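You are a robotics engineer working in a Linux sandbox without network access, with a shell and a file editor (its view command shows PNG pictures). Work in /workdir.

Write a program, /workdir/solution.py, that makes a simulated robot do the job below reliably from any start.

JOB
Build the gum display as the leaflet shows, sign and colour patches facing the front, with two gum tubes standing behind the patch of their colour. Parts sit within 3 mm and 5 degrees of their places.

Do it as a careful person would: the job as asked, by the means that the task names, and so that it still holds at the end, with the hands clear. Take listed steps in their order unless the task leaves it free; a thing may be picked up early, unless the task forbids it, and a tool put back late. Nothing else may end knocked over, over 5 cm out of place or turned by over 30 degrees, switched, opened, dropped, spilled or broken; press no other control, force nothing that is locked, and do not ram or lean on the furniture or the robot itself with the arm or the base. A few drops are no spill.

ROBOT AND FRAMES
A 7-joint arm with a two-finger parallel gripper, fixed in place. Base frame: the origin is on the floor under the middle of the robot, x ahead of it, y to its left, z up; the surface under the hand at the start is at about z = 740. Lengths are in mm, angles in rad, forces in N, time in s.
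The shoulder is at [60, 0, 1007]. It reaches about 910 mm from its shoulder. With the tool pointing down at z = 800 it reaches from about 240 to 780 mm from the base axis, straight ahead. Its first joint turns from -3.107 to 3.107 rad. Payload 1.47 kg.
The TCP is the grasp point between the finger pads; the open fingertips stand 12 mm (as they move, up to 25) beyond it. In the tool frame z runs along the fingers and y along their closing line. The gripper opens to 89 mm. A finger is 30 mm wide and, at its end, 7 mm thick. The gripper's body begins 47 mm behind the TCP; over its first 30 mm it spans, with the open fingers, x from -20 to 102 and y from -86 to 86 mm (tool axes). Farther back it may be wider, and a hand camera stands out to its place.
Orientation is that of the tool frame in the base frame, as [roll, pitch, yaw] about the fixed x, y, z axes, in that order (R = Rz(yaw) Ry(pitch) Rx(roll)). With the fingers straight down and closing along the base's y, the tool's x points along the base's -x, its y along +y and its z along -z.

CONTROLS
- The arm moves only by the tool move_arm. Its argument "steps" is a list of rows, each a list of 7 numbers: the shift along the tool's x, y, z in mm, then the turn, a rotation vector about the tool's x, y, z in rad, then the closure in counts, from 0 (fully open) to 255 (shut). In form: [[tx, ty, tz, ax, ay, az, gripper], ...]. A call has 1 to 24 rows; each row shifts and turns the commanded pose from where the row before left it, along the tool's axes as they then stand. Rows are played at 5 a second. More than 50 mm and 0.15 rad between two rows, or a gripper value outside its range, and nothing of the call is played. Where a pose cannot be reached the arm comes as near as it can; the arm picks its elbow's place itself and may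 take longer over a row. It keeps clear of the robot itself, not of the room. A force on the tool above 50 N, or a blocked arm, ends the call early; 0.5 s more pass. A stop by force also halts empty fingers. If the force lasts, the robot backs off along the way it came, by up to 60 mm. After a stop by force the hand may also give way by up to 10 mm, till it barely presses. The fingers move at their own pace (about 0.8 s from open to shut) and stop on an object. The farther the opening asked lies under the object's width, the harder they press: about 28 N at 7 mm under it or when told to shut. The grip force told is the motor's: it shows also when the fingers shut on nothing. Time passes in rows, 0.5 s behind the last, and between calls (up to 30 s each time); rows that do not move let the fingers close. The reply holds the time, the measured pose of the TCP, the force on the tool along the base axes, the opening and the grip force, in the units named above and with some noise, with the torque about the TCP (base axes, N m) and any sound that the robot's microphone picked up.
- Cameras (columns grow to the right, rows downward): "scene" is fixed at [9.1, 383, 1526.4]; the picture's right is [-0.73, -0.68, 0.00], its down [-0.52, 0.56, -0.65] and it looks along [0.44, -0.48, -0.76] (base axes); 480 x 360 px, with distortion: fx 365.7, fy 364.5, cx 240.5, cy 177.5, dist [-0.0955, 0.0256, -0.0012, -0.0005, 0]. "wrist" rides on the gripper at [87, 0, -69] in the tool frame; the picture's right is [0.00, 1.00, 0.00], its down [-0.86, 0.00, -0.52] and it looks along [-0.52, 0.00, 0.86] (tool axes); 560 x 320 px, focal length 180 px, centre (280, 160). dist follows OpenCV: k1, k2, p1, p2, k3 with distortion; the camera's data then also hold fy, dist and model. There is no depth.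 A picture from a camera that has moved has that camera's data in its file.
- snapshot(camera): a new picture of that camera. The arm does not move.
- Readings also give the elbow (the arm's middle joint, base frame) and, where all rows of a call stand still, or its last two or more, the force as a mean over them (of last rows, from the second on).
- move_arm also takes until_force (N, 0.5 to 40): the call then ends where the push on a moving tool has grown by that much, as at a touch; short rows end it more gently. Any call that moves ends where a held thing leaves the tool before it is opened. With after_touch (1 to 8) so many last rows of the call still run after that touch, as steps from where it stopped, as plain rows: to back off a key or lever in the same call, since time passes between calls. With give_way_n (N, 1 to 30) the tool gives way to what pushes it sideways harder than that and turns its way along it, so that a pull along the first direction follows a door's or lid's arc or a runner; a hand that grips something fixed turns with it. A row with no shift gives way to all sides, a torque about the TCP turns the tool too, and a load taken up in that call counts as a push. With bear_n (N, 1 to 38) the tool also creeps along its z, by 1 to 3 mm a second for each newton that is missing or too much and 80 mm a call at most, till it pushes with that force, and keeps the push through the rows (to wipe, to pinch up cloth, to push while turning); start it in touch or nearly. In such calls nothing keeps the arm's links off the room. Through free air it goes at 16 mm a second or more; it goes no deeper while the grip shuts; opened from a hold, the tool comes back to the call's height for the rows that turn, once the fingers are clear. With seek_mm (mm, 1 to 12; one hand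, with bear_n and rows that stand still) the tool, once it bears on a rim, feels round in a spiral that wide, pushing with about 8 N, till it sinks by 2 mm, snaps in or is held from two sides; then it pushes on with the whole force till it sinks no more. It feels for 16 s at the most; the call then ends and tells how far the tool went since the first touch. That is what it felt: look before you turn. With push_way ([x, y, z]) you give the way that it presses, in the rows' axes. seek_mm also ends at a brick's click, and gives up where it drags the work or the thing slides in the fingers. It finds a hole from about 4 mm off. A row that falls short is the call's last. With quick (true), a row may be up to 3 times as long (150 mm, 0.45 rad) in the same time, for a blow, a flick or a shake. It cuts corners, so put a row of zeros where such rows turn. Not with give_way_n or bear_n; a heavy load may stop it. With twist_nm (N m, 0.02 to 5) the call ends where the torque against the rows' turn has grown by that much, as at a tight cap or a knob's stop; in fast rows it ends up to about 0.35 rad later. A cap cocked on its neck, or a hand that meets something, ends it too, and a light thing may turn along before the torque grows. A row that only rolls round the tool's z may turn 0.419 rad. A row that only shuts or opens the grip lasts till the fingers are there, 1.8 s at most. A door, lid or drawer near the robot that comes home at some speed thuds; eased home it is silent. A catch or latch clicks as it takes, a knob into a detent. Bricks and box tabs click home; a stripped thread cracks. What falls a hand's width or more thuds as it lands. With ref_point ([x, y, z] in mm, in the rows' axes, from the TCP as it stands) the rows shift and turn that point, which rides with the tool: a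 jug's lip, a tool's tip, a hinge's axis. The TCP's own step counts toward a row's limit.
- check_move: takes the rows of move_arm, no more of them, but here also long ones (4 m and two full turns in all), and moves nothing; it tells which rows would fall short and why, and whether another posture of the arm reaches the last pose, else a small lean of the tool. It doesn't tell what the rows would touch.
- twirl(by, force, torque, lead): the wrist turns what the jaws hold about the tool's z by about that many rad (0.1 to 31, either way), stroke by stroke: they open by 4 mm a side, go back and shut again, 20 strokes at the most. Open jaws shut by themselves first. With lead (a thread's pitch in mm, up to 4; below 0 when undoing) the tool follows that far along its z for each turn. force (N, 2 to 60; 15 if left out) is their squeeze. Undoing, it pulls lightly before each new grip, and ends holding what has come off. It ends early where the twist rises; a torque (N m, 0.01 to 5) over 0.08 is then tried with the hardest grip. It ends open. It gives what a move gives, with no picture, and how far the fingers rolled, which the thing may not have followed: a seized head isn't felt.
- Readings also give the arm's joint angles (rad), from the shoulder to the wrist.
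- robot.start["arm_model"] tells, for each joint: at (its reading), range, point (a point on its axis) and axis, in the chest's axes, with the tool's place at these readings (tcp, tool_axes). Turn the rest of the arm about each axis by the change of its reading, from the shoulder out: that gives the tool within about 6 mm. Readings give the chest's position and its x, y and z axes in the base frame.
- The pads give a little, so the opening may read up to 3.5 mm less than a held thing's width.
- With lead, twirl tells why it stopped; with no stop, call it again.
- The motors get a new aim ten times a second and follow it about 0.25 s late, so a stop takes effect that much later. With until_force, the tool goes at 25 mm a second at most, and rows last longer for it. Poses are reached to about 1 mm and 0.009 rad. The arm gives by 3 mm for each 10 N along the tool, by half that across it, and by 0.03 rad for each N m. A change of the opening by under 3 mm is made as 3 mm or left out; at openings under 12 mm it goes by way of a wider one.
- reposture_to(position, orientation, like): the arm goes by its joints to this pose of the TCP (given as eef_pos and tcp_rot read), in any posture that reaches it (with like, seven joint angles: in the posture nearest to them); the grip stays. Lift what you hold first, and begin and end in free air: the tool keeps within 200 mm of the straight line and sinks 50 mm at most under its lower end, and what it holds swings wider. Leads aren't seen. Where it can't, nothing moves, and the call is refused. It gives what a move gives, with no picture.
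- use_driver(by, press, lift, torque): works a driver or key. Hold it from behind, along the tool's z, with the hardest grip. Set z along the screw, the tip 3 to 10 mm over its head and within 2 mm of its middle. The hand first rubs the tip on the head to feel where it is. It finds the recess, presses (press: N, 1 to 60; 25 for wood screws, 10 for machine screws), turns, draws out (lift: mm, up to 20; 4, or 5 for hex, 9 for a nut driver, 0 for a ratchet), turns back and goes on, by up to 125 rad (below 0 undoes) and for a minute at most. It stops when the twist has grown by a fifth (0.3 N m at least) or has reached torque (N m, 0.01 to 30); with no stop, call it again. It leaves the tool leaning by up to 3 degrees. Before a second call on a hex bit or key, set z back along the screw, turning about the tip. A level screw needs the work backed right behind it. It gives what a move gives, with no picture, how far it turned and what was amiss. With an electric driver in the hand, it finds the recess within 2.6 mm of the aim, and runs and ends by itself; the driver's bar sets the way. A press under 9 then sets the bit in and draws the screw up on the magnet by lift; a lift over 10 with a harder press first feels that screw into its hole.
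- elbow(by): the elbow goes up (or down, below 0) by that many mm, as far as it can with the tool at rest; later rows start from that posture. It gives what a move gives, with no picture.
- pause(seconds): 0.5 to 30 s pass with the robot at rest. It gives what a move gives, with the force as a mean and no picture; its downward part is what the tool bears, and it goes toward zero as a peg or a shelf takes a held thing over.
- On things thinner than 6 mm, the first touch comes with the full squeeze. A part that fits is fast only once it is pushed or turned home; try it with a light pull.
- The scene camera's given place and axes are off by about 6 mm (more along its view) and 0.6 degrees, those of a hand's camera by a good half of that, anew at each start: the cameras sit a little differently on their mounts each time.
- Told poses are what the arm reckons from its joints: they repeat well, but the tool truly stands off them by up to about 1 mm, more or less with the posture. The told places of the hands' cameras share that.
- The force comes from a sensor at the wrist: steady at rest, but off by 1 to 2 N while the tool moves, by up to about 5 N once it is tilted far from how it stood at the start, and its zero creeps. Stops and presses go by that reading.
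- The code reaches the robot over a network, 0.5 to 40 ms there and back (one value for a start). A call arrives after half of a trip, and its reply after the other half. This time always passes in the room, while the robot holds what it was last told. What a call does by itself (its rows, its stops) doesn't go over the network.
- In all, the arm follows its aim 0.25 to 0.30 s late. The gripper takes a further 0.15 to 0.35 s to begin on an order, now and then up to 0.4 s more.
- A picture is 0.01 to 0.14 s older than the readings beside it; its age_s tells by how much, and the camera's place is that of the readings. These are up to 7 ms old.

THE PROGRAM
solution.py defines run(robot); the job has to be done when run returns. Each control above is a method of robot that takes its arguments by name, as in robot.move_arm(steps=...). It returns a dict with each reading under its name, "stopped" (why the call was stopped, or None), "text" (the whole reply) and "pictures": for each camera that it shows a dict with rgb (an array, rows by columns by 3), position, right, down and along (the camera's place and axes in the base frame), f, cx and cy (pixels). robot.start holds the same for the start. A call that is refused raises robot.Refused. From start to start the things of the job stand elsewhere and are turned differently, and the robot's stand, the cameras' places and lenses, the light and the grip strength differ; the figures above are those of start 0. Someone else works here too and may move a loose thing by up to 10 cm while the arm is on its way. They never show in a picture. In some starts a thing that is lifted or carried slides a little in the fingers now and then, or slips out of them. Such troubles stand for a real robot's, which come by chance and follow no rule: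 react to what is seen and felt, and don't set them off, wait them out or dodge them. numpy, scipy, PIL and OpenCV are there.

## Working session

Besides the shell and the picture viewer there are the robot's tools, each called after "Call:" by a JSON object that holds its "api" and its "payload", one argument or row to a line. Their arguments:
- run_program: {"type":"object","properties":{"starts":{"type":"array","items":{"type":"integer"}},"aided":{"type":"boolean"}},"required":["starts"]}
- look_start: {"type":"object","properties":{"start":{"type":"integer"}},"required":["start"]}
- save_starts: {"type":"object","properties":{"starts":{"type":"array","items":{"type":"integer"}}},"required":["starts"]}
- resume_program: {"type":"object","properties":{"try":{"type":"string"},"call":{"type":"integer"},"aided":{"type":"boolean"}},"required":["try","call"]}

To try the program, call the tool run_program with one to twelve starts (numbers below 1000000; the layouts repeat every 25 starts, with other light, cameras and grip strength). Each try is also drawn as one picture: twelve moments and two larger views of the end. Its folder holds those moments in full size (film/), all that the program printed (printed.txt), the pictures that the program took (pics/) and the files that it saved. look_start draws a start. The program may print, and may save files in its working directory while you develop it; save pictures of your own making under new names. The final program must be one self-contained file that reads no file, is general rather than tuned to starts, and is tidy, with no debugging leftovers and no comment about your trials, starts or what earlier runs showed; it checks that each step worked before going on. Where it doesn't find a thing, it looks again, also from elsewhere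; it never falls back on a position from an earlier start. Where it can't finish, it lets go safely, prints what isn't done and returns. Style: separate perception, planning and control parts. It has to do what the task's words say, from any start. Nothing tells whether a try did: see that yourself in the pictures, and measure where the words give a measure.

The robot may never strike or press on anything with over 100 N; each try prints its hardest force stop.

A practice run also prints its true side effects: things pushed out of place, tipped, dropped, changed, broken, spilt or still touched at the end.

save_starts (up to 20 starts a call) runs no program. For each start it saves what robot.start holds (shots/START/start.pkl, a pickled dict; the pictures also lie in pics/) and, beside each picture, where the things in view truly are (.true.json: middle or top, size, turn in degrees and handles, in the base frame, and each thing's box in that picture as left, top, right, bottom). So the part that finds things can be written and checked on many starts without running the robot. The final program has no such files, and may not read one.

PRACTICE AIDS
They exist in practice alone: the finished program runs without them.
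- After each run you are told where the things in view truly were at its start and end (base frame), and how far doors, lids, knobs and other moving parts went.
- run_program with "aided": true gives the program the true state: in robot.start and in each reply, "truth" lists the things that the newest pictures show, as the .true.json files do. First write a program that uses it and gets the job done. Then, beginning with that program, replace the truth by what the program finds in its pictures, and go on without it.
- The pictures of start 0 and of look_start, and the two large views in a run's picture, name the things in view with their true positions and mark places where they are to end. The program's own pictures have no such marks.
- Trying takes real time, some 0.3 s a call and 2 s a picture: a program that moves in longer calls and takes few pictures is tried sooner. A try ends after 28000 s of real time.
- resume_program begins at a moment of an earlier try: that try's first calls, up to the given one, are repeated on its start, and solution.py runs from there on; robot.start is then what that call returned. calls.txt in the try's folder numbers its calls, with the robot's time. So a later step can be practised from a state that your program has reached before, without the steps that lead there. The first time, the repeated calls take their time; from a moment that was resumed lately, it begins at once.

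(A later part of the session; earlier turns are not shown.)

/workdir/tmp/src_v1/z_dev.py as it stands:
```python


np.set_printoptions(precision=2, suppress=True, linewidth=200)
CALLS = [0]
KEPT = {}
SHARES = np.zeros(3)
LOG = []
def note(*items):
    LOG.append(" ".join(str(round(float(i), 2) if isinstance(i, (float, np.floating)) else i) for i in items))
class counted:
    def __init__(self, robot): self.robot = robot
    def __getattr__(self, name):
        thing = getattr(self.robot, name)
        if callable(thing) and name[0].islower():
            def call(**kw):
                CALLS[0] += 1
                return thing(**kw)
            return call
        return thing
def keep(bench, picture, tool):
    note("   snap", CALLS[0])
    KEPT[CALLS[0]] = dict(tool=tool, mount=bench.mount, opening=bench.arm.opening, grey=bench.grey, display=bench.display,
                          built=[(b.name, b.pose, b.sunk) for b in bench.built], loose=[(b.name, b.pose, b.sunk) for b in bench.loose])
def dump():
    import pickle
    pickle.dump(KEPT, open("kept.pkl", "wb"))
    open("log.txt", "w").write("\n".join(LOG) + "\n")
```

```bash
cd /workdir && cat src/d_plan.py
```

```text
# ======================================================================================
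# Planning
# ======================================================================================

DOWN = np.diag([-1.0, 1.0, -1.0])
SHOULDER = np.array([60.0, 0.0, 1007.0])
WRIST_LENGTH, WRIST_OFFSET, WRIST_RADIUS = 247.0, 76.0, 70.0


def tool_turn(yaw, lean=0.0):
    """The tool pointing down with its camera looking towards the yaw; a lean lifts the camera."""
    return turn(Z * yaw) @ turn(Y * lean) @ DOWN


def tool_yaw(tool):
    return np.arctan2(-tool[0, 1], tool[1, 1])


def azimuth(frame):
    return np.arctan2(frame[1, 3], frame[0, 3])


def wrist_angle(tool):
    """Roughly where the last joint stands with the tool at this pose."""
    return wrapped(np.pi + azimuth(tool) - tool_yaw(tool))


def between(start, end, shares):
    """Poses on the straight way between two, with the turn that keeps the wrist off its stop."""
    spin = wrapped(azimuth(end) - azimuth(start)) + wrist_angle(start) - wrist_angle(end)
    rest = Rotation.from_matrix(start[:3, :3].T @ turn(-Z * spin) @ end[:3, :3]).as_rotvec()
    return [pose(start[:3, 3] + share * (end[:3, 3] - start[:3, 3]),
                 turn(Z * spin * share) @ start[:3, :3] @ turn(rest * share)) for share in shares]


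def way(start, end, stride, swing=0.14):
    """Even steps from one pose to another, none longer than the stride or the swing."""
    first = offset(start, between(start, end, [0.01])[0]) * 100
    count = int(max(np.linalg.norm(first[:3]) / stride, 1.1 * np.linalg.norm(first[3:]) / swing)) + 1
    shares = np.arange(1, count + 1) / count
    if count > 2 and stride > 15:
        shares = np.r_[0.25 / count, 0.9 / count, (np.arange(1, count - 1) + 0.8) / count, 1 - 0.3 / count, 1]
    return between(start, end, shares)


def way_out(tool):
    """The most upward direction that runs between the fingers."""
    return unit(Z - tool[2, 1] * tool[:3, 1])


def clearance(mover, bodies, shifts=((0, 0, 0),), reach=15):
    """The least gap, up to the reach, between a body and the others, when it is moved by each of the shifts."""
    back = inverse(mover.pose)
    cloud = np.vstack([carry(back @ body.pose, body.shape.skin) for body in bodies] + [np.full((1, 3), 999.0)])
    cloud = np.vstack([cloud - back[:3, :3] @ shift for shift in shifts])
    low, high = mover.shape.bounds
    cloud = cloud[((cloud > low - reach) & (cloud < high + reach)).all(axis=1)]
    return min(solid.distance(cloud).min(initial=reach) for solid in mover.shape.solids)


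def clear_of_bench(tool, opening, display):
    """Whether the hand keeps off the mat, and off the leaflet that leans back behind the display."""
    x, _, z = carry(inverse(display), hand(tool, opening).corners).T + [[0], [0], [BASE_HEIGHT]]
    return z.min() > 0 and z.max() > 170 and (x < 145 + 0.5 * z).all()


def route(start, end, load, bodies, floor):
    """Up, across and down, high enough for the load (bodies in the tool's frame) to pass over all."""
    corners = np.vstack([body.corners for body in load])
    hang = max(-(corners @ tool[2, :3]).min() for tool in between(start, end, np.linspace(0, 1, 7)))
    span = end[:2, 3] - start[:2, 3]
    for body in bodies:
        points = carry(body.pose, body.shape.skin[::7]) - [*start[:2, 3], 0]
        share = np.clip(points[:, :2] @ span / (span @ span + 1), 0, 1)
        if (np.linalg.norm(points[:, :2] - share[:, None] * span, axis=1) < 130).any():
            floor = max(floor, body.corners[:, 2].max())
    rises = [floor + 35 + hang - tool[2, 3] for tool in (start, end)]
    return [shifted(tool, Z * rise) for tool, rise in zip((start, end), rises) if rise > 1] + [end]


@dataclass
class Step:
    """A part and its place in the display."""
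    name: str
    place: tuple
    entry: float           # over the place, where the part first meets its neighbours
    play: tuple = (0, 0)   # how far along x and y it may come to stand from the place

    @property
    def shape(self):
        return SHAPES[self.name]

    @property
    def goal(self):
        return pose(self.place)

    @property
    def mouth(self):
        return self.place + self.entry * Z

    @property
    def body(self):
        return Body(self.name, self.shape, self.goal, max(-self.place[2], 0) + 1)

    def holds(self, part, display):
        """Whether the part stands in this place, or so nearly that it only needs to be set right."""
        miss = carry(inverse(display), part.position) - self.place
        return part.stands and (np.abs(miss) < np.r_[self.play, 3] + 2).all()

    @property
    def free(self):
        return np.array(self.play) > 0

    @property
    def shortfall(self):
        """Within this height over its place there is nothing that the part could be caught on."""
        return 20.0 if self.free.all() else 6.0


def building_steps():
    sides = (-1, 1)
    return [*(Step("side panel", (0, side * SLOT_Y, -SLOT_DEPTH), SLOT_DEPTH) for side in sides),
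            Step("step block", (WALL_PITCH / 2, 0, 0), 26),
            Step("tall wall", (WALL_PITCH, 0, 0), 81),
            Step("medium wall", (0, 0, 0), 66),
            Step("low wall", (-WALL_PITCH, 0, 0), 52),
            *(Step("lane divider", (0, lane * LANE_PITCH, DIVIDER_LEVEL), 74 - DIVIDER_LEVEL) for lane in (1, 0, -1)),
            *(Step("sign post", (POST_X, side * POST_Y, -SOCKET_DEPTH), SOCKET_DEPTH) for side in sides),
            Step("header sign", (POST_X, 0, POST_HEIGHT - SOCKET_DEPTH - FORK_DEPTH), FORK_DEPTH, (0, 8))]


def stocking_steps(colours):
    """The back row, then the front row; colours are those of the patches from left to right."""
    return [Step(f"{colour} gum tube", (x, y, z), 80 - z, (3, 3))
            for x, z in ((WALL_PITCH / 2, STEP_HEIGHT), (-WALL_PITCH / 2, 0)) for colour, y in zip(colours, LANES)]


@dataclass
class Grip:
    """The ways to take a standing part from above, best first."""
    axis: int       # of the part, along which the fingers close
    spots: tuple    # along the top: on a lopsided part to its back, else towards the camera's side
    depths: tuple   # of the fingertips under the top
    leans: tuple = (0.0, 0.15, -0.15, 0.3, -0.3, 0.45)
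    rolls: tuple = (0.0,)  # a roll tips the hand towards one finger
    spins: tuple = (0.0,)  # about a round part, to put the fingers in the corners between its neighbours
    berth: float = 4.0     # between each finger and the part on the way to it
    gap: float = 4.0       # the same when it is let go


GRIPS = {
    "panel": Grip(1, (5, 24), (32, 26, 20)),
    "block": Grip(0, (0, 15, -15), (22, 16, 11), berth=3.5),
    "wall": Grip(0, (0, 24, -24), (30, 24, 18)),
    "divider": Grip(1, (24, -24), (26, 20, 15)),
    "post": Grip(1, (0,), (40, 30), gap=3),
    "sign": Grip(0, (45,), (34, 26, 20), berth=5, gap=5),
    "tube": Grip(1, (-5, 0, 5), (20, 16, 13, 11, 9, 7), (0.2, 0.35, 0.0), spins=(0.75, 0.6, 0.45, 0.0, -0.75), gap=2),
}
SLANTED = dict(leans=(0.0,), spins=(0.0,), rolls=(0.2, -0.2, 0.3, -0.3, 0.4, -0.4))  # for a tight spot
SHALLOW = dict(spots=(0,), depths=(7, 5), leans=(0.0,), spins=(np.pi / 4, -np.pi / 4, 0.0), berth=2.0)  # for between neighbours
TOUCHING = dict(depths=(0,), berth=0.0)  # for pressing on the top
STAGES = [(-25, 0, 0)] + [(x, y, -BASE_HEIGHT) for x in (-125, -160, -195) for y in (0, -70, -140, -210)]
STAGE_FRONT = -250.0  # things are put down for a while on the base, or on the mat between it and this line


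@dataclass(eq=False)
class Grasp:
    part: Body
    hold: np.ndarray  # the tool's pose in the part's frame
    width: float
    depth: float
    berth: float = 5.0
    gap: float = 5.0

    @property
    def tool(self):
        return self.part.pose @ self.hold

    @property
    def above(self):
        """The tool's pose on its way to the grasp, with the fingertips well over the part."""
        direction = way_out(self.tool)
        return shifted(self.tool, direction * max(55, (self.part.corners[:, 2].max() + 45 - self.tool[2, 3]) / direction[2]))

    @property
    def opening(self):
        return self.width + 2 * self.berth

    @property
    def release(self):
        return self.width + 2 * self.gap


def top_grasps(part, grip):
    """The grip's ways to take the part, each with a cost."""
    width = part.shape.size[grip.axis]
    for picks in product(*map(enumerate, (grip.spots, grip.depths, grip.leans, grip.rolls, grip.spins, (0, np.pi)))):
        ranks, (along, depth, lean, roll, spin, side) = zip(*picks)
        yaw = spin + side + np.pi / 2 * (1 + grip.axis)
        spot = along * (X if part.shape.period > np.pi else tool_turn(yaw)[:, 0])
        spot[2] = part.shape.top(spot[None])[0] - depth
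        hold = pose(spot, tool_turn(yaw, lean) @ turn(X * roll)) @ pose(-Z * fingertip(width))
        yield np.dot(ranks, (1.5, 1.2, 1, 0.5, 0.3, 0.1)), Grasp(part, hold, width, depth, grip.berth, grip.gap)


def spun(grasp):
    """The grasp itself or, on a round part, the same grasp from all sides, each with a cost."""
    part = grasp.part
    if part.shape.period:
        return [(0, grasp)]
    easiest = azimuth(part.pose) + np.pi - tool_yaw(grasp.tool)
    return [(0.3 * abs(spin), replace(grasp, part=part.at(part.pose @ upright((0, 0, 0), easiest + spin))))
            for spin in np.linspace(-2, 2, 9)]


def hand_room(tool, opening, bodies):
    """The room round the hand on its way down to the pose; none if the wrist can't turn so."""
    if abs(wrist_angle(tool)) > 2.5:
        return 0.0
    return clearance(hand(tool, opening), bodies, np.outer((0, 12, 30, 55, 85), way_out(tool)))


def crowding(room):
    return max(4.5 - room, 0) ** 2 / 5


def cheapest_first(options):
    return sorted(options, key=lambda option: option[0])


def nearby(bodies, point, distance=260):
    return [body for body in bodies if np.linalg.norm(body.position[:2] - point[:2]) < distance]


def in_sight(tool, mount, bodies):
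    """Whether the hand camera sees the place between the fingers."""
    eye, middle = (tool @ mount)[:3, 3], tool[None, :3, 3]
    return not any(body.shape.hull.blocks(carry(inverse(body.pose), eye), carry(inverse(body.pose), middle), 2)[0]
                   for body in bodies)


def roomy_moves(part, grip, goal, others, mount):
    """Pairs of a grasp and the goal that leave the hand room where the part stands and at its goal, best first."""
    here, there = nearby(others, part.position), nearby(others, goal[:3, 3])
    fitting, options = [], []
    for cost, grasp in top_grasps(part, grip):
        tool = goal @ grasp.hold
        room = hand_room(tool, grasp.release, there)
        if room > 1 and in_sight(tool, mount, there) and clearance(hand(grasp.tool, grasp.opening), [part]) > 1.5:
            fitting.append((cost + crowding(room), grasp))
            grasp.rooms = room  #DEV
    for cost, plain in cheapest_first(fitting)[:None if part.shape.period else 25]:
        for spin_cost, grasp in spun(plain):
            if (room := hand_room(grasp.tool, grasp.opening, here)) > 1:
                options.append((cost + spin_cost + crowding(room), grasp))
                grasp.rooms = np.array([np.ravel(plain.rooms)[0], room])  #DEV
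    return [(grasp, goal) for _, grasp in cheapest_first(options)]


def grasps_in_place(part, grip, others):
    """The grasps that leave the hand room on a part that is to stay where it is, best first."""
    options = [(cost + crowding(room), grasp) for cost, grasp in top_grasps(part, grip)
               if (room := hand_room(grasp.tool, grasp.opening, others)) > 0.3]
    return [grasp for _, grasp in cheapest_first(options)]


def side_grasp(part, spot, axes, floor):
    """The deepest grasp through the spot that keeps the fingers above the floor, with its area of contact."""
    hull = part.shape.hull
    entry = hull.span(spot[None], axes[:, 2])[0][0]
    tip = pose(spot + axes[:, 2] * min(8, entry + 30), axes)
    for settled in (False, True):
        enter, leave = hull.span(carry(tip, PAD), axes[:, 1])
        met = leave - enter > 2
        if met.sum() < 15 or leave[met].max() - enter[met].min() > FULL_OPENING - 8:
            return None, 0
        near, far = enter[met].min(), leave[met].max()
        hold = tip @ pose((0, (near + far) / 2, -fingertip(far - near)))
        grasp = Grasp(part, hold, far - near, 30, berth=min(5, (FULL_OPENING - far + near) / 2))
        if settled:
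            return grasp, met.sum()
        lowest = min(hand(grasp.tool, grasp.opening).corners[:, 2].min() - 0.8,
                     hand(grasp.tool, grasp.width).corners[:, 2].min() + 0.5)
        tip = tip @ pose(Z * max(floor - lowest, 0) / grasp.tool[2, 2])


def side_grasps(part, floor):
    """Ways to take a part that lies anyhow, across either of its short sides, each with a cost.

    A plate that lies a little tilted is also pinched with the fingers level."""
    shape, up = part.shape, part.pose[2, :3]
    first, second, length = np.eye(3)[np.argsort(shape.size)]
    frames = [(first, second, length), (second, first, length)]
    if shape.size.min() <= THICKNESS and 0.01 < abs(up @ second) < 0.35:
        level = turn(unit(np.cross(second, up)) * -np.arcsin(up @ second))
        frames.append((level @ second, level @ first, level @ length))
    for (closing, third, lengthwise), share, angle, side in product(frames, np.linspace(-1, 1, 5),
                                                                    np.arange(24) * np.pi / 12, (-1, 1)):
        inward = np.cos(angle) * third + np.sin(angle) * lengthwise
        if up @ inward < -0.55 and (shape.period or closing[1]):
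            along = share * (shape.size @ length / 2 - 20)
            axes = np.c_[np.cross(side * closing, inward), side * closing, inward]
            grasp, area = side_grasp(part, shape.middle + along * length, axes, floor)
            if grasp:
                yield (40 + 2 * abs(along)) / area, grasp


def wrist_joint(tool):
    """About where the arm's sixth joint is: behind the tool, and beside it towards the forearm."""
    along = tool[:3, 2]
    swing = turn(unit(np.cross(-Z, along)) * np.arccos(np.clip(-along[2], -1, 1)))
    return tool[:3, 3] - WRIST_LENGTH * along - WRIST_OFFSET * swing @ turn(Z * azimuth(tool)) @ X


def strain(tool):
    """A cost for how far the tool is from pointing down, and the wrist from a handy distance to the shoulder."""
    distance = np.linalg.norm(wrist_joint(tool) - SHOULDER)
    return np.arccos(np.clip(-tool[2, 2], -1, 1)) ** 2 + (max(220 - distance, distance - 590, 0) / 40) ** 2


def arm_room(tool, opening, bodies, display):
    """The room round a hand that may be slanted far, and round the wrist behind it."""
    joint = wrist_joint(tool)
    if not clear_of_bench(tool, opening, display) or joint[2] < display[2, 3] + WRIST_RADIUS:
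        return 0.0
    gaps = [body.shape.box.distance(carry(inverse(body.pose), [joint]))[0] - WRIST_RADIUS for body in bodies]
    corners = hand(tool, opening).corners
    gaps += [body.shape.hull.distance(carry(inverse(body.pose), corners)).min() for body in bodies]
    return min(gaps + [hand_room(tool, opening, nearby(bodies, tool[:3, 3], 400))])


def resting_poses(part, racks, things, display):
    """Free poses for the part outside the display, each with a cost.

    Upright is best. Next comes a half-way stop on another side, a thin part on its end in a slot; last, as it lies."""
    slots = [rack.pose @ spin for rack in racks if rack.kind == part.kind for spin in (pose(), HALF_TURN)]
    stages = [display @ upright(stage, yaw) for stage in STAGES for yaw in np.arange(8) * np.pi / 4]
    pivot = np.eye(3)[GRIPS[part.kind].axis]
    quarters = [part.shape.turned(pivot * side * np.pi / 2) for side in (-1, 1)]
    options = [(0, slot, pose()) for slot in slots] + [(0.5, stage, pose()) for stage in stages]
    options += [(50, home, quarter) for home in (slots if part.shape.size.min() <= THICKNESS else stages)
                for quarter in quarters if abs(quarter[2, :3] @ part.pose[2, :3]) < 0.7 and not part.stands]
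    lying = pose((0, 0, 0), turn(levelling(part.pose)) @ part.pose[:3, :3]) @ pose(-part.shape.middle)
    options += [(100, stage, lying) for stage in stages if not part.stands]
    for cost, home, attitude in options:
        body = part.at(home @ attitude)
        body = part.at(shifted(body.pose, Z * (home[2, 3] - body.corners[:, 2].min())))
        others = things if any(home is slot for slot in slots) else things + racks
        distance = np.linalg.norm(body.centre - part.centre)
        if (carry(inverse(display), body.corners)[:, 0].min() > STAGE_FRONT and (distance > 20 or not part.stands)
                and clearance(body, others, [6 * Z]) > 3):
            yield cost + distance / 300, body.pose


def homeward_moves(part, goals, others, display):
    """Pairs of a grasp and one of the goals for a part that has fallen or stands in a tight spot, best first."""
    lowest, levels = part.corners[:, 2].min(), display[2, 3] - BASE_HEIGHT + LEVELS
    grasps, options = list(side_grasps(part, levels[levels < lowest + 3].max(initial=lowest))), []
    if part.stands:
        grasps += top_grasps(part, replace(GRIPS[part.kind], **SLANTED))
        grasps = [(cost + spin_cost, grasp) for cost, plain in grasps for spin_cost, grasp in spun(plain)]
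    for cost, grasp in grasps:
        room = arm_room(grasp.tool, grasp.opening, others, display)
        if room > 0.3 and clearance(hand(grasp.tool, grasp.opening), [part]) > 2:
            cost += strain(grasp.tool) + 0.3 * crowding(room)
            options += [(cost + goal_cost + strain(goal @ grasp.hold), grasp, goal)
                        for goal_cost, goal in goals if (goal @ grasp.hold)[2, 2] < 0.05]
    for _, grasp, goal in cheapest_first(options):
        if arm_room(goal @ grasp.hold, grasp.opening, others, display) > 4:
            yield grasp, goal


def feet(held, tool):
    """The lowest corners of a held part's box with the tool at that pose, in the tool's frame."""
    corners = carry(held.pose, held.shape.box.corners)
    return corners[np.argsort(corners @ tool[2, :3])[:4]]
```

```bash
cd /workdir && cat src/e_arm.py src/f_bench.py
```

```text
# ======================================================================================
# Control
# ======================================================================================

SHUT = 255
OPENINGS, CLOSURES = (0, 11.9, 22.7, 36.7, 54, 72.1, FULL_OPENING), (SHUT, 220, 190, 150, 100, 50, 0)
PARKING_LEVEL = 1080.0
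PLAIN_POSTURE = (-0.3, 0.0, 2.0, 0.0, 1.4, 0.0)  # of all joints but the first


def closure_for(opening):
    return float(np.interp(opening, OPENINGS, CLOSURES))


def opening_for(closure):
    return float(np.interp(closure, CLOSURES[::-1], OPENINGS[::-1]))


def nearest_on(path, tool):
    """The pose on the path that the tool has got to; the tool's own if it has left the path."""
    poses = [nudged(before, share * offset(before, after))
             for before, after in zip(path, path[1:]) for share in np.linspace(0, 1, 11)]
    misses = [separation(tool, other) for other in poses]
    return poses[np.argmin(misses)] if min(misses) < 2.5 else tool


class Arm:
    """Moves the tool along paths of poses and keeps track of what it was told."""

    def __init__(self, robot):
        self.robot = robot
        self.reading = robot.start
        self.aim = self.tool
        self.closure = closure_for(self.opening)
        self.grip_width = 0.0  # of what the fingers hold

    @property
    def tool(self):
        return pose(self.reading["eef_pos"], Rotation.from_euler("xyz", self.reading["tcp_rot"]).as_matrix())

    @property
    def opening(self):
        return self.reading["gripper_width"]

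    def order(self, control, **arguments):
        try:
            return control(**arguments)
        except self.robot.Refused as refusal:
            raise Setback(f"the robot refused an order: {refusal}") from refusal

    def rows(self, path):
        """Rows for the path, rounded as the robot takes them, and the poses that they lead through."""
        rows, poses = [], [self.aim]
        for target in path:
            twist = offset(poses[-1], target)
            twist = np.r_[twist[:3].round(1), twist[3:].round(3)]
            rows.append([*map(float, twist), self.closure])
            poses.append(nudged(poses[-1], twist))
        return rows, poses

    def play(self, path, **options):
        """Follows the path; False if it was stopped on the way."""
        for first in range(0, len(path), 24):
            rows, poses = self.rows(path[first:first + 24])
            self.reading = self.order(self.robot.move_arm, steps=rows, **options)
            stopped = self.reading["stopped"]
            log_reading(self)  #DEV
            stopped = stopped or separation(self.tool, poses[-1]) > 20
            self.aim = nearest_on(poses, self.tool) if stopped else poses[-1]
            if self.opening < 0.5 * self.grip_width:
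                self.grip_width = 0.0
                raise Dropped("it slipped out of the fingers")
            if stopped:
                return False
        return True

    def reaches(self, *poses):
        """Whether the tool can go to these poses, one after another."""
        path = []
        for before, after in zip((self.aim,) + poses, poses):
            path += between(before, after, (1 / 3, 2 / 3, 1))
        with suppress(Setback):
            return "every row is in reach" in self.order(self.robot.check_move, steps=self.rows(path)[0])["text"]
        return False

    def unwind(self):
        """Goes high over the bench and takes a plain posture there, with all joints far from their ends."""
        self.move(shifted(self.aim, Z * max(PARKING_LEVEL - self.aim[2, 3], 0)))
        angle = azimuth(self.aim)
        rotation = Rotation.from_matrix(tool_turn(angle + np.pi)).as_euler("xyz")
        position = turn(Z * angle) @ (420, 0, PARKING_LEVEL)
        with suppress(Setback):
            self.reading = self.order(self.robot.reposture_to, position=position.tolist(), orientation=rotation.tolist(),
                                      like=[float(angle), *PLAIN_POSTURE])
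        note("unwound", self.reading["joint angles"], self.reading["stopped"])  #DEV
        self.aim = self.tool

    def path(self, poses, stride):
        return [stop for before, after in zip((self.aim,) + poses, poses) for stop in way(before, after, stride)]

    def move(self, *poses, stride=42.0):
        """Goes through free air by way of the poses and comes to rest at the last."""
        if not self.play(self.path(poses, stride) + [poses[-1]] * 2):
            self.rest(4)
            raise Setback("the arm was stopped on its way")
        error = offset(self.tool, poses[-1])
        if np.linalg.norm(error[:3]) > 1.3 or np.abs(error[3:]).max() > 0.009:
            note("move error", error * [1, 1, 1, 1e3, 1e3, 1e3])  #DEV
            self.aim = self.tool
            self.play(self.path(poses[-1:], stride) + [poses[-1]] * 2)

    def feel(self, *poses, stride=2.0, force=4.0):
        """Goes slowly by way of the poses till the tool touches something; False if it did."""
        return self.play(self.path(poses, stride), until_force=force)

    def shift(self, shift, stride=2.0, force=4.0):
        """Feels its way straight along the shift."""
        return self.feel(shifted(self.aim, shift), stride=stride, force=force)

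    def hop(self, target):
        """Lifts the tool off what it rests on, takes it over the target and feels its way down to it."""
        lifted = shifted(self.aim, 3 * Z)
        self.feel(lifted, shifted(target, Z * (lifted[2, 3] - target[2, 3])), stride=1.5, force=15)
        self.feel(target, force=6)

    def seek(self):
        """Pushes down on what the tool rests on and feels round for a way in."""
        self.play([self.aim] * 2, bear_n=8, seek_mm=4, push_way=[*map(float, -self.aim[2, :3])])
        self.aim = self.tool

    def rest(self, rows=2):
        self.play([self.aim] * rows)

    def open_to(self, opening):
        self.closure, self.grip_width = closure_for(opening), 0.0
        self.rest(3)
        note("   opened", opening, self.opening, np.array(self.reading["joint angles"]))  #DEV

    def grip(self, width):
        """Shuts the fingers; False if they did not stop on something of that width."""
        self.closure = SHUT
        self.rest(3)
        note("   closed", self.opening, self.reading["finger_force"], self.reading["force"])  #DEV
        if abs(self.opening - width) > 0.15 * width + 1:
            return False
        self.grip_width = width
        return True

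    def line_up(self, goal, points):
        """Brings points that ride with the tool as near to their level place as the motors' steps allow."""
        best, least = None, np.inf
        for _ in range(4):
            tool = self.tool
            misses = (carry(goal, points) - carry(tool, points))[:, :2]
            worst = np.linalg.norm(misses, axis=1).max()
            if worst < least:
                best, least = self.aim, worst
            if least < 0.5:
                return
            spin = turn(Z * 0.7 * wrapped(tool_yaw(goal) - tool_yaw(tool)))
            self.play([pose(self.aim[:3, 3] + [*0.7 * misses.mean(axis=0), 0], spin @ self.aim[:3, :3])] * 3)
        note("   line up", least)  #DEV
        self.play([best] * 3)


# ======================================================================================
# The job: keeping track of the bench
# ======================================================================================

MAT_LEVEL = 747.0
KIT = [step.name for step in building_steps() + stocking_steps(FLAVOURS)]


def kit_without(bodies):
    names = list(KIT)
    for body in bodies:
        names.remove(body.name)
    return names


class Bench:
    """What is known of the bench, and the looking by which it is kept up to date."""

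    def __init__(self, robot, arm):
        self.robot, self.arm = robot, arm
        self.mount = inverse(arm.tool) @ told_place(robot.start["pictures"]["wrist"])
        self.grey = None
        self.display = None
        self.base = Body("base", BASE, pose(), -5)
        self.built = []    # the parts that are in place, in the display's frame
        self.loose, self.racks = [], []
        self.held = None   # the part in the fingers, in the tool's frame
        self.stray = None  # a part that has left the fingers and not been seen since, where it is thought to be

    @property
    def mat(self):
        return self.display[2, 3] - BASE_HEIGHT

    def assembly(self):
        return [] if self.display is None else moved([self.base] + self.built, pose(), self.display)

    def things(self, but=None):
        return [body for body in self.assembly() + self.loose + [self.stray] if body and body is not but]

    def obstacles(self, but=None):
        return self.things(but) + self.racks

    def way_to(self, start, end, held):
        load = [hand(pose(), FULL_OPENING)] + [held] * bool(held)
        return route(start, end, load, self.things(), MAT_LEVEL + 85)

    def travel(self, end):
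        self.arm.move(*self.way_to(self.arm.aim, end, self.held))

    # Taking pictures

    def snap(self):
        picture = self.robot.snapshot(camera="wrist")["pictures"]["wrist"]
        keep(self)  #DEV
        tool = self.arm.tool
        return View(picture, tool @ self.mount, hand(tool, self.arm.opening, wedged=False), self.grey)

    def look(self, target, distance, stances):
        """A view of the target from the first stance (yaw and lean) that the arm can take, or None."""
        for share, (yaw, lean) in product((1, 1.25), stances):
            camera = tool_turn(yaw, lean) @ self.mount[:3, :3]
            tool = pose(target - share * distance * camera[:, 2], camera) @ inverse(self.mount)
            opening = opening_for(self.arm.closure)
            if self.display is None or clear_of_bench(tool, opening, self.display):
                if hand_room(tool, opening, self.obstacles()) > 12:
                    if self.arm.reaches(*self.way_to(self.arm.aim, tool, self.held)):
                        self.travel(tool)
                        return self.snap()
        return None

    def look_down(self, target, distance):
        yaw = np.arctan2(target[1], target[0]) if self.display is None else heading(self.display)
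        return self.look(target, distance, [(yaw + np.pi + spin, lean) for spin in (0, 1.2, -1.2) for lean in (0.4, 0.15)])

    def look_at_front(self, frame, point, distance):
        stances = [(heading(frame) + spin, lean) for lean in (0, -0.25) for spin in (0.7, -0.7, 0, 1.0, -1.0)]
        return self.look(carry(frame, point), distance, stances)

    def look_round(self, target):
        """Views of the target from several sides."""
        self.arm.closure = closure_for(FULL_OPENING)
        yaw = np.arctan2(target[1], target[0]) + np.pi
        views = [self.look(target, 270, [(yaw + spin, lean), (yaw + 0.6 * spin, lean + 0.15)])
                 for spin, lean in ((-2, 0.1), (0, 0.5), (0, 0.0), (2, 0.1))]
        return [view for view in views if view]

    # Finding the display

    def spot_base(self, target):
        """The rough pose of the base, but for a half turn, if it lies near the target."""
        view = self.look_down(target, 410)
        guesses = Chart([view], target, 300, cell=3).candidates(BASE, target[2], 3) if view else []
        fits = [locate([view], self.base.at(guess), [], 12, 4) for guess in guesses]
        note("base", [(round(float(f.support), 2), f.count) for f in fits])  #DEV
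        return max(fits, key=lambda result: result.count, default=None)

    def find_display(self):
        """Looks where the scene camera sees a likely base, then all over the bench."""
        level = MAT_LEVEL + BASE_HEIGHT
        picture = self.robot.snapshot(camera="scene")["pictures"]["scene"]
        chart = Chart([View(picture, told_place(picture))], 350 * X, 600, cell=5)
        targets = [guess[:3, 3] for guess in chart.candidates(BASE, level, 1)]
        targets += [turn(Z * angle) @ (520, 0, level) for angle in (0, 0.6, -0.6, 1.2, -1.2, 1.8, -1.8)]
        for target in targets:
            best = self.spot_base(target)
            if best and best.support > 0.6 and best.count > 80 and self.measure_display(best.pose):
                return
        raise Trouble("the display's base was not found")

    def measure_display(self, rough):
        """Looks at the base from all sides, which also tells how the camera sits on the hand."""
        sightings, views = [], []
        for yaw, lean in ((np.pi, 0.4), (np.pi / 2, 0.4), (np.pi / 2, 0), (np.pi, 0), (-np.pi / 2, 0), (-np.pi / 2, 0.4)):
            view = self.look(carry(rough, 10 * X), 275 - 70 * lean, [(heading(rough) + yaw, lean)])
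            if not view:
                continue
            if not sightings:
                turns = [locate([view], self.base.at(guess), [], 9, 4) for guess in (rough, rough @ BASE_TURNED)]
                note("turns", [(round(float(f.support), 2), f.count) for f in turns])  #DEV
                rough = max(turns, key=lambda result: result.count).pose
            near = locate([view], self.base.at(rough), [], 9, 4).pose
            seen = fit([view], [self.base.at(near)], [], near, np.repeat([10, 0.03], 3))
            if seen.support > 0.6:
                sightings.append((view.hand.pose, seen))
                views.append(view)
        if len(sightings) < 4:
            return False
        self.grey = mat_colour(views, rough)
        self.mount, self.display = calibrate(sightings, self.mount, rough)
        note("display", self.display[:3, 3], np.degrees(heading(self.display)), "grey", self.grey)  #DEV
        return True

    def track(self, view, point):
        """Sets the display's pose by this view, most exactly at the given point of it; False if it isn't seen."""
        bodies = self.assembly()
        scenery = self.things()[len(bodies):] + moved([self.held] * bool(self.held), pose(), view.hand.pose)
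        shifts, yaws = np.linspace(-10, 10, 17), np.linspace(-0.04, 0.04, 9)
        starts = self.display, search([view], bodies, scenery, self.display, {0: shifts, 1: shifts, 5: yaws}, 20)
        spread = (4, 4, 2, 0.005, 0.005, 0.015)
        result = max((fit([view], bodies, scenery, self.display, spread, start, (3, 2, 1.2)) for start in starts),
                     key=lambda result: result.count)
        seen, known = carry(result.pose, point), carry(self.display, point)
        seen += (seen - view.eye) * (known - seen)[2] / (seen - view.eye)[2]
        note("   display", (seen - known) @ self.display[:3, :3], wrapped(heading(result.pose) - heading(self.display)) * 1e3, result.support, result.count)  #DEV
        if result.support > 0.5:
            self.display = upright(seen, heading(result.pose)) @ pose(-point)
        return result.support > 0.5

    def find_display_again(self):
        """Looks for the display from above when it is not where it was."""
        former, best = self.display, self.spot_base(self.display[:3, 3])
        view = self.snap()
        for guess in [former] + ([best.pose, best.pose @ BASE_TURNED] if best else []):
            self.display = upright((*guess[:2, 3], former[2, 3]), heading(guess))
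            if abs(wrapped(heading(guess) - heading(former))) < 1.5 and self.track(view, np.zeros(3)):
                return
        self.display = former
        raise Setback("the display was not found again")

    # Finding the parts

    def add_loose(self, part):
        """Notes a part that was found; one that looks the same from behind is taken to face the front."""
        if part.stands and part.shape.period < 4 and part.pose[:3, 0] @ self.display[:3, 0] < 0:
            part.pose = part.pose @ HALF_TURN
        note("found", part.name, offset(self.display, part.pose) * [1, 1, 1, 57.3, 57.3, 57.3], part.centre)  #DEV
        self.loose.append(part)

    def survey(self, spots, distance):
        """Looks down at the spots and adds the standing parts that aren't known yet, the tallest first."""
        views = [view for spot in spots if (view := self.look_down(spot, distance))]
        middle = np.mean(spots, axis=0)
        chart = Chart(views, middle, np.abs(spots - middle).max() + 140)
        for name in sorted(kit_without(self.built + self.loose), key=lambda name: -SHAPES[name].size[2]):
            if views and (part := chart.find(name, self.mat, self.things())):
                self.add_loose(part)
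                self.racks += [rack_under(part)] * (part.sunk > 2)

    def survey_bench(self, stagger=0.0):
        """Surveys the bench in lines across the display; a stagger puts them between the first ones."""
        columns = np.arange(-270 - 90 * stagger, 361 + 90 * stagger - 90, 180)
        lines = [[(x + 65 * stagger, y, 30) for y in columns[::(-1) ** row]] for row, x in enumerate((20, -110, -240))]
        self.survey(carry(self.display, np.vstack(lines)), 265 - 35 * stagger)

    def search_near(self, former, point):
        """Looks round the point for a part that may lie in any way, and adds it; False if it isn't there."""
        for _ in range(2):
            views = self.look_round(np.array([*point[:2], max(point[2], self.mat + 30)]))
            part = views and find_fallen(views, former, self.obstacles(self.stray), np.array([*point[:2], self.mat]))
            if not part:
                return False
            point, last_point = part.centre, point
            if np.linalg.norm((point - last_point)[:2]) < 70:
                break
        self.add_loose(replace(part, sunk=footing(part.name)[1] if part.stands else -1))
        return True

    def search_everywhere(self, former):
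        """Searches the bench for a part that may lie in any way, nearest to its former place first."""
        spots = carry(self.display, [(x, y, 0) for x in (20, -170) for y in (-400, -200, 0, 200, 400)])
        spots = sorted(spots, key=lambda spot: np.linalg.norm(spot - former.centre))
        return any(self.search_near(former, spot) for spot in spots)

    def find_stray(self):
        if self.stray and not self.search_near(self.stray, self.stray.centre):
            self.search_everywhere(self.stray)
        self.stray = None

    def find(self, name, point):
        """The loose part of that name nearest to the point, a fallen one first; looks again if none is known."""
        searches = (lambda: None, lambda: self.survey_bench(1), self.survey_bench,
                    lambda: self.search_everywhere(Body(name, SHAPES[name], pose(point))))
        for look_again in searches:
            look_again()
            if parts := [body for body in self.loose if body.name == name]:
                return min(parts, key=lambda body: (body.stands, np.linalg.norm(body.position - point)))
        raise Trouble(f"no {name} was found")

    def read_front(self, part, height, read):
        """Looks at the part's faces in turn till one can be read, and takes that one as its front."""
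        for distance in (210, 210, 260, 260):
            view = self.look_at_front(part.pose, height * Z, distance)
            if view and (reading := read(view, part, self.things(part))):
                return reading
            part.pose = part.pose @ HALF_TURN
        return None

    # Checking

    def sight(self, view, body):
        """The fit of a body that should rest where it was last seen."""
        frame = pose(body.position)
        span = np.linalg.norm((body.corners - body.position)[:, :2], axis=1).max()
        spread = (1.5, 1.5, 0.1, 0.002, 0.002, min(1.5 / span, 0.03) if body.shape.period or not body.stands else 1e-4)
        result = fit([view], [body], self.things(body), frame, spread, reaches=(4, 2.5, 1.5))
        note("   see", body.name, offset(frame, result.pose) * [1, 1, 1, 1e3, 1e3, 1e3], result.support, result.count, result.expected, SHARES)  #DEV
        return replace(result, pose=moved([body], frame, result.pose)[0].pose)

    def confirm(self, part):
        """Checks that the part and its free-standing neighbours are where they were; finds them again if not."""
        view = self.snap()
        seen = self.sight(view, part)
        gone = [part] * (seen.support < (0.55 if part.stands else 0.4))
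        for body in nearby(self.loose, part.position, 190):
            if body is not part and body.sunk < 2:
                result = self.sight(view, body)
                gone += [body] * (result.expected > 25 and result.support < 0.3)
        part.pose = seen.pose
        for body in gone:
            note("gone", body.name, body.position)  #DEV
            self.loose.remove(body)
            count = len(self.loose)
            if body.stands:
                self.survey(np.array([*body.position[:2], self.mat + 50]) + extruded(circle(75, 4), 2, 0), 250)
            if len(self.loose) == count:
                self.search_near(body, body.centre)
        return not gone

    def sight_held(self, view, held, slack):
        """A held part as this view shows it, in the tool's frame; it may be off along the pads by the slack."""
        tool = view.hand.pose
        body = held.at(tool @ held.pose)
        frame = upright(body.position, tool_yaw(tool))
        length = np.abs((body.corners - body.position) @ frame[:3, 0]).max()
        result = fit([view], [body], self.things(), frame, (slack, 1, 0.1, 0.004, 0.06 / length, 0.006),
                     reaches=(4, 2.5, 1.5, 1.2))
        note("   held", offset(frame, result.pose) * [1, 1, 1, 1e3, 1e3, 1e3], result.support, result.count)  #DEV
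        return moved([body], frame, inverse(tool) @ result.pose)[0]

    def sight_placed(self, step):
        """Whether the part that was let go shows at its goal, and how far beside it."""
        view = None
        if step.body.kind == "sign":
            view = self.look_at_front(self.display, step.mouth, 260)
        elif step.body.kind == "tube":
            view = self.look_down(carry(self.display, step.place + TUBE_HEIGHT * Z), 200)
        view = view or self.snap()
        self.track(view, step.mouth)
        self.stray = body = step.body.at(self.display @ step.goal)
        spread = (*np.maximum(step.play, 0.5), 0.5, 0.005, 0.005, 0.005 * bool(step.shape.period) + 1e-4)
        result = fit([view], [body], self.things(body), body.pose, spread, reaches=(4, 2.5, 1.5))
        note("   placed", offset(body.pose, result.pose) * [1, 1, 1, 1e3, 1e3, 1e3], result.support, result.count, SHARES)  #DEV
        return result.support > 0.5, offset(body.pose, result.pose)[:2] * step.free
```

```bash
cd /workdir && cat src/g_job.py src/z_dev.py
```

```text
# ======================================================================================
# The job: handling the parts
# ======================================================================================

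PROBES = (0.9, -0.9, 1.8, -1.8, 2.7, -2.7, 3.6, -3.6, 0.0)  # beside the aim, when a part misses its slot


class Job:
    """Takes the leaflet's steps in their order."""

    def __init__(self, robot):
        self.arm = Arm(robot)
        self.bench = Bench(robot, self.arm)
        self.colours = None     # of the low wall's patches, from left to right
        self.grasp = None       # the latest one, with the part where it was taken from
        self.grip_view = None   # of the held part as it was gripped
        self.gripped = None     # the held part as it was gripped, in the tool's frame
        self.slide = 0.0        # how far it has slid down since
        self.misses = []        # the tool's poses at grasps that have failed in this step

    def run(self):
        bench = self.bench
        self.arm.unwind()
        bench.find_display()
        bench.survey_bench()
        if TESTS: return dev_tests(self)  #DEV
        for step in building_steps():
            self.take_step(step)
        for step in stocking_steps(self.colours):
            self.take_step(step)
        for step, body in zip(building_steps() + stocking_steps(self.colours), list(bench.built)):
            if step.free.any():  # these may have been nudged since
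                bench.built.remove(body)
                bench.loose.append(body.at(bench.display @ body.pose))
                self.take_step(step)

    def take_step(self, step):
        note("=====", step.name, np.array(step.place), "call", CALLS[0])  #DEV
        self.misses.clear()
        for _ in range(14):
            try:
                self.try_step(step)
                return
            except Dropped as setback:
                print(f"{step.name}: {setback}")
                self.note_loss()
            except Setback as setback:
                print(f"{step.name}: {setback}")
                note("SETBACK", setback)  #DEV
        raise Trouble(f"the {step.name} could not be put in place")

    def try_step(self, step):
        bench = self.bench
        if bench.held:
            self.set_down(self.grasp.part.pose)
        bench.find_stray()
        part = bench.find(step.name, carry(bench.display, step.place))
        if step.holds(part, bench.display):
            bench.loose.remove(part)
            bench.stray = part
            home = abs(part.position[2] - carry(bench.display, step.place)[2]) < 1.5
        else:
            self.pick(part, step)
            home = self.insert(step)
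        self.check(step, home)
        bench.stray = None
        bench.built.append(step.body)

    def note_loss(self):
        """Takes it that the held part lies under the hand, and takes the hand up."""
        arm, bench = self.arm, self.bench
        note("DROPPED at", arm.tool[:3, 3], "from", self.grasp.part.position)  #DEV
        if bench.held:
            part = bench.held.at(arm.tool @ bench.held.pose)
            bench.held, bench.stray = None, part.at(shifted(part.pose, Z * (bench.mat - part.corners[:, 2].min())))
        arm.shift(40 * Z, 10, force=10)

    # Picking up

    def first_reachable(self, moves, entry):
        """The first of the pairs of a grasp and a goal that the arm can carry out, or None."""
        @lru_cache(maxsize=None)
        def worth_trying(grasp):
            untried = all(separation(grasp.tool, miss) > 12 for miss in self.misses)
            return untried and self.arm.reaches(grasp.above, grasp.tool)

        for grasp, goal in islice((move for move in islice(moves, 3000) if worth_trying(move[0])), 100):
            seat, held = goal @ grasp.hold, grasp.part.at(inverse(grasp.hold))
            carrying = self.bench.way_to(grasp.tool, shifted(seat, Z * (entry + 30)), held)
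            if self.arm.reaches(grasp.above, grasp.tool, *carrying, seat):
                note("grasp", CALLS[0], grasp.hold[:3, 3], "width", grasp.width, "from", grasp.tool[:3, 2], "to", seat[:3, 2], goal[:3, 2], getattr(grasp, "rooms", ""))  #DEV
                return grasp, goal
        return None

    def face_front(self, part):
        """Reads a standing part's print, if it has one, and turns its frame to suit; False if it can't be read."""
        if part.name == "low wall":
            self.colours = self.bench.read_front(part, PATCH_HEIGHT, read_patches)
            return bool(self.colours)
        if part.kind == "sign":
            reading = self.bench.read_front(part, 45, read_print)
            if reading == "inverted":
                part.pose = part.pose @ part.shape.turned(np.pi * X)
            return reading == "upright"
        return True

    def pick(self, part, step):
        """Takes the part in a way that suits its place; where that can't be done, moves it or a neighbour first."""
        bench = self.bench
        if part.stands and self.face_front(part):
            moves = roomy_moves(part, GRIPS[part.kind], bench.display @ step.goal, bench.obstacles(part), bench.mount)
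            if move := self.first_reachable(moves, step.entry):
                self.take(part, move[0])
                return
        self.arm.unwind()
        neighbours = [body for body in nearby(bench.loose, part.centre, 160) if body is not part]
        neighbours.sort(key=lambda body: clearance(part, [body], reach=160))
        if self.move_aside(part, []) or any(self.move_aside(body, [part]) for body in neighbours):
            raise Setback("things had to be moved before it could be taken the right way")
        raise Trouble(f"the hand has no room to take the {part.name}")

    def move_aside(self, part, shunned):
        """Sets the part down at a free place, upright if it can, and well away from the shunned bodies."""
        bench = self.bench
        goals = [(cost, goal) for cost, goal in resting_poses(part, bench.racks, bench.things(part), bench.display)
                 if all(clearance(body, [part.at(goal)], reach=70) > 60 for body in shunned)]
        move = self.first_reachable(homeward_moves(part, goals, bench.obstacles(part), bench.display), 20)
        if move:
            self.take(part, move[0])
            self.set_down(move[1])
        return bool(move)

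    def take(self, part, grasp):
        """Takes a last look at the part, grips it, sees how the fingers hold it, and lifts it."""
        arm, bench = self.arm, self.bench
        arm.closure = closure_for(grasp.opening)
        bench.travel(grasp.above)
        part.pose = grasp.part.pose
        if not bench.confirm(part):
            raise Setback("things have been moved")
        bench.loose.remove(part)
        bench.stray = part
        self.grasp = grasp = replace(grasp, part=part)
        self.misses.append(grasp.tool)
        arm.feel(shifted(grasp.above, -11 * way_out(grasp.tool)), grasp.tool, stride=4, force=6)
        arm.rest()
        note("   at grasp", offset(grasp.tool, arm.tool) * [1, 1, 1, 1e3, 1e3, 1e3])  #DEV
        if arm.tool[2, 3] > grasp.tool[2, 3] + 4 or not arm.grip(grasp.width):
            self.let_go(grasp.opening)
            raise Setback("the fingers did not close on it")
        along_pads = offset(grasp.tool, arm.tool) * (1, 0, 1, 0, 1, 0)
        held = replace(part, pose=inverse(nudged(grasp.hold, along_pads)), sunk=part.sunk + 2 * part.stands)
        bench.stray, self.grip_view, self.slide = None, bench.snap(), 0.0
        bench.held = self.gripped = replace(bench.sight_held(self.grip_view, held, 1.0), sunk=-1)
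        if not arm.shift(26 * way_out(arm.aim), 4, force=15):
            arm.feel(grasp.tool)
            self.let_go(grasp.opening)
            raise Setback("it did not come free")
        self.misses.pop()

    def let_go(self, opening):
        """Opens the fingers and takes the hand up, gently till the fingertips are over the part."""
        arm, bench = self.arm, self.bench
        if bench.held:
            bench.held, bench.stray = None, bench.held.at(arm.tool @ bench.held.pose)
        arm.open_to(opening)
        direction = way_out(arm.aim)
        rise = bench.stray.corners[:, 2].max() + 2 - hand(arm.tool, opening).corners[:, 2].min()
        arm.shift(direction * max(rise, 5) / direction[2], 5, force=10)
        arm.move(shifted(arm.aim, 22 * Z))

    # Putting down

    def follow_slide(self, view):
        """Brings the held part's pose up to date; True if it has slid in the fingers since the last look."""
        slide = slide_between(self.grip_view, view, self.gripped) if self.grasp.part.stands else 0.0
        if abs(slide - self.slide) < 1.5:
            return False
        self.slide = slide
        self.bench.held = self.gripped.at(shifted(self.gripped.pose, -slide * self.grip_view.hand.pose[2, :3]))
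        return True

    def seat(self, goal):
        """The tool's pose when the held part is at the goal."""
        return goal @ inverse(self.bench.held.pose)

    def gap(self, goal):
        return self.arm.tool[2, 3] - self.seat(goal)[2, 3]

    def hover(self, goal, height):
        """Carries the held part to a height over its goal, and gives the view from there."""
        self.bench.travel(shifted(self.seat(goal), (height + 22) * Z))
        for _ in range(3):
            self.arm.feel(shifted(self.seat(goal), height * Z), stride=4)
            self.arm.rest()
            view = self.bench.snap()
            if not self.follow_slide(view):
                break
        return view

    def lower(self, goal, step):
        """Lowers the held part to its goal, feeling for the way in where it is caught; gives the height left."""
        arm, seat = self.arm, self.seat(goal)
        above = shifted(seat, Z * (step.entry + 4))
        if arm.feel(above):
            arm.rest()
            arm.line_up(above, feet(self.bench.held, seat))
        bottom = shifted(arm.aim, -(self.gap(goal) + self.slide + 6) * Z)
        arm.feel(bottom, force=4 if step.free.all() else 8)
        note("   gap", self.gap(goal), arm.reading["force"], offset(seat, arm.tool) * [1, 1, 1, 1e3, 1e3, 1e3])  #DEV
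        if self.gap(goal) > step.shortfall:
            self.follow_slide(self.bench.snap())
        for probe in PROBES * (not step.free.any()):
            if self.gap(goal) > max(step.entry - 6, step.shortfall):
                arm.hop(shifted(bottom, probe * unit(np.cross(seat[:3, 1], Z))))
                note("   PROBE", probe, self.gap(goal), offset(seat, arm.tool) * [1, 1, 1, 1e3, 1e3, 1e3])  #DEV
        before = np.inf
        while step.shortfall < self.gap(goal) < before - 1.5 and not step.free.all():
            before = self.gap(goal)
            arm.seek()
            note("   SEEK gap", self.gap(goal), arm.reading["force"], offset(seat, arm.tool) * [1, 1, 1, 1e3, 1e3, 1e3])  #DEV
            if np.linalg.norm((arm.tool - seat)[:2, 3]) > 4.5:
                break
        return self.gap(goal)

    def set_down(self, goal):
        """Puts the held part down outside the display and lets go."""
        part = self.bench.held.at(goal)
        if abs(part.corners[:, 2].min() - self.bench.mat - RACK_FLOOR) < 2:
            step = Step(part.name, (0, 0, 0), footing(part.name)[1])
        else:
            step = Step(part.name, (0, 0, 0), 3, (3, 3))
        self.hover(goal, step.entry + 10)
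        self.lower(goal, step)
        self.let_go(self.grasp.opening)

    def insert(self, step):
        """Puts the held part in its place and lets go; False if it may not have gone all the way down."""
        arm, bench = self.arm, self.bench
        for _ in range(3):
            view = self.hover(bench.display @ step.goal, step.entry + 8)
            if not bench.track(view, step.mouth):
                bench.find_display_again()
                continue
            bench.held = bench.sight_held(view, bench.held, 0.01 if self.slide else 0.2)
            gap = self.lower(bench.display @ step.goal, step)
            if gap < step.shortfall:
                self.let_go(self.grasp.release)
                return step.free.all() or abs(gap) < 2.5 and not self.slide
            arm.shift(Z * max(view.hand.pose[2, 3] - arm.aim[2, 3], 3), 3, force=15)
        raise Setback("it does not go in")

    # Checking

    def check(self, step, home):
        """Makes sure that a part that was let go sits in its place, by sight and, in doubt, by touch."""
        for _ in range(4):
            seen, miss = self.bench.sight_placed(step)
            if not (seen and home) and not self.press_home():
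                raise Setback("it does not sit in its place")
            if not seen or np.linalg.norm(miss) < 1.3 or not self.set_right(step, miss):
                return
            home = True

    def grasp_in_place(self, style):
        """A grasp in that style on the part that was let go, as it stands in its place; None if there is none."""
        part = self.bench.stray
        grasps = grasps_in_place(part, replace(GRIPS[part.kind], **style), self.bench.obstacles(part))
        return next((grasp for grasp in grasps if self.arm.reaches(grasp.above, grasp.tool)), None)

    def press_home(self):
        """Presses on the top of the part that was let go; False if the top isn't where it belongs."""
        arm, bench, grasp = self.arm, self.bench, self.grasp_in_place(TOUCHING)
        if not grasp:
            return False
        arm.closure = SHUT
        bench.travel(grasp.above)
        touched = not arm.feel(shifted(grasp.tool, -8 * Z), force=6)
        room = clearance(hand(arm.tool, 0), [bench.stray])
        note("   PRESS", touched, room)  #DEV
        arm.move(grasp.above)
        return touched and abs(room) < 2.5

    def set_right(self, step, miss):
        """Moves a part that stands beside its place by that miss; False if the hand has no room for it."""
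        arm, bench, grasp = self.arm, self.bench, self.grasp_in_place(SHALLOW if step.free.all() else {})
        note("   SET RIGHT", miss, bool(grasp))  #DEV
        if not grasp:
            return False
        start = shifted(grasp.tool, bench.display[:3, :2] @ miss)
        arm.closure = closure_for(grasp.opening)
        bench.travel(shifted(start, Z * (grasp.depth + 12)))
        if arm.feel(start) and arm.grip(grasp.width):
            end = shifted(nudged(grasp.tool, offset(start, arm.tool) * (1, 0, 1, 0, 1, 0)), 3 * Z)
            arm.feel(shifted(start, 3 * Z), end, stride=1.5, force=15)
            arm.rest()
            arm.line_up(end, [(0, 0, fingertip(grasp.width))])
            note("   shifted", offset(end, arm.tool) * [1, 1, 1, 1e3, 1e3, 1e3])  #DEV
            arm.shift(-4.5 * Z, 1, force=3)
        self.let_go(grasp.release)
        return True

    def stand_down(self):
        """Puts back what the fingers still hold, or else sets it down under the hand, and takes the hand clear."""
        with suppress(Trouble):
            if self.bench.held:
                self.set_down(self.grasp.part.pose)
        with suppress(Trouble):
            if self.arm.grip_width:
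                self.arm.shift(-300 * Z, 5)
                self.let_go(self.grasp.opening)
        with suppress(Trouble):
            self.arm.shift(100 * Z, 20, force=10)


def run(robot):
    robot = counted(robot)  #DEV
    job = Job(robot)
    try:
        job.run()
    except Trouble as trouble:
        print(f"Not finished: {trouble}. Not in place: {', '.join(kit_without(job.bench.built))}.")
    finally:
        dump()  #DEV
        job.stand_down()
        dump()  #DEV


np.set_printoptions(precision=2, suppress=True, linewidth=200)
CALLS = [0]
KEPT = {}
SHARES = np.zeros(3)
LOG = []
TRUTH = [None]
def note(*items):
    LOG.append(" ".join(str(round(float(i), 2) if isinstance(i, (float, np.floating)) else i) for i in items))
class counted:
    def __init__(self, robot): self.robot = robot
    def __getattr__(self, name):
        thing = getattr(self.robot, name)
        if callable(thing) and name[0].islower():
            def call(**kw):
                CALLS[0] += 1
                reply = thing(**kw)
                if name == "snapshot": TRUTH[0] = reply.get("truth")
                return reply
            return call
        return thing
def log_reading(arm):
    r = arm.reading
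    if any(w in r["text"].lower() for w in ("heard", "thud", "sound", "click")): note("SOUND", CALLS[0], r["text"][-300:].replace("\n", " | "))
    if r["stopped"]:
        why = r["stopped"].replace("the force on the tool changed by as much as was asked", "touch").split("; the commanded")[0]
        note("   stopped:", CALLS[0], why[:160], arm.tool[:3, 3], r["force"], arm.opening)
def keep(bench):
    note("   snap", CALLS[0])
    KEPT[CALLS[0]] = dict(tool=bench.arm.tool, mount=bench.mount, opening=bench.arm.opening, grey=bench.grey, display=bench.display, truth=TRUTH[0],
                          built=[(b.name, b.pose, b.sunk) for b in bench.built], loose=[(b.name, b.pose, b.sunk) for b in bench.loose],
                          racks=[(b.name, b.pose) for b in bench.racks], stray=bench.stray and (bench.stray.name, bench.stray.pose), held=bench.held and (bench.held.name, bench.held.pose))
def dump():
    import pickle
    pickle.dump(KEPT, open("kept.pkl", "wb"))
    open("log.txt", "w").write("\n".join(LOG) + "\n")
class Done(Exception): pass
def dev_tests(job):
    arm, bench = job.arm, job.bench
    steps = building_steps() + stocking_steps(FLAVOURS)
    for name, point, roll, yaw in TESTS:
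        step = next(s for s in steps if s.name == name)
        first = [True]
        def insert(step):
            if first[0]:
                first[0] = False
                frame = bench.display @ upright(np.array(point) - BASE_HEIGHT * Z, yaw) @ pose((0, 0, 0), turn(np.array(roll)))
                bench.travel(job.seat(frame))
                arm.open_to(FULL_OPENING); arm.rest(4)
                raise Dropped("TEST DROP")
            job.set_down(job.grasp.part.pose)
            bench.find_stray()
            raise Done()
        job.insert = insert
        try:
            job.take_step(step)
        except Done:
            print("RECOVERED", name, CALLS[0])
        except Trouble as trouble:
            print("FAILED", name, trouble, CALLS[0]); job.stand_down(); bench.stray = None
        dump()
TESTS = []
```

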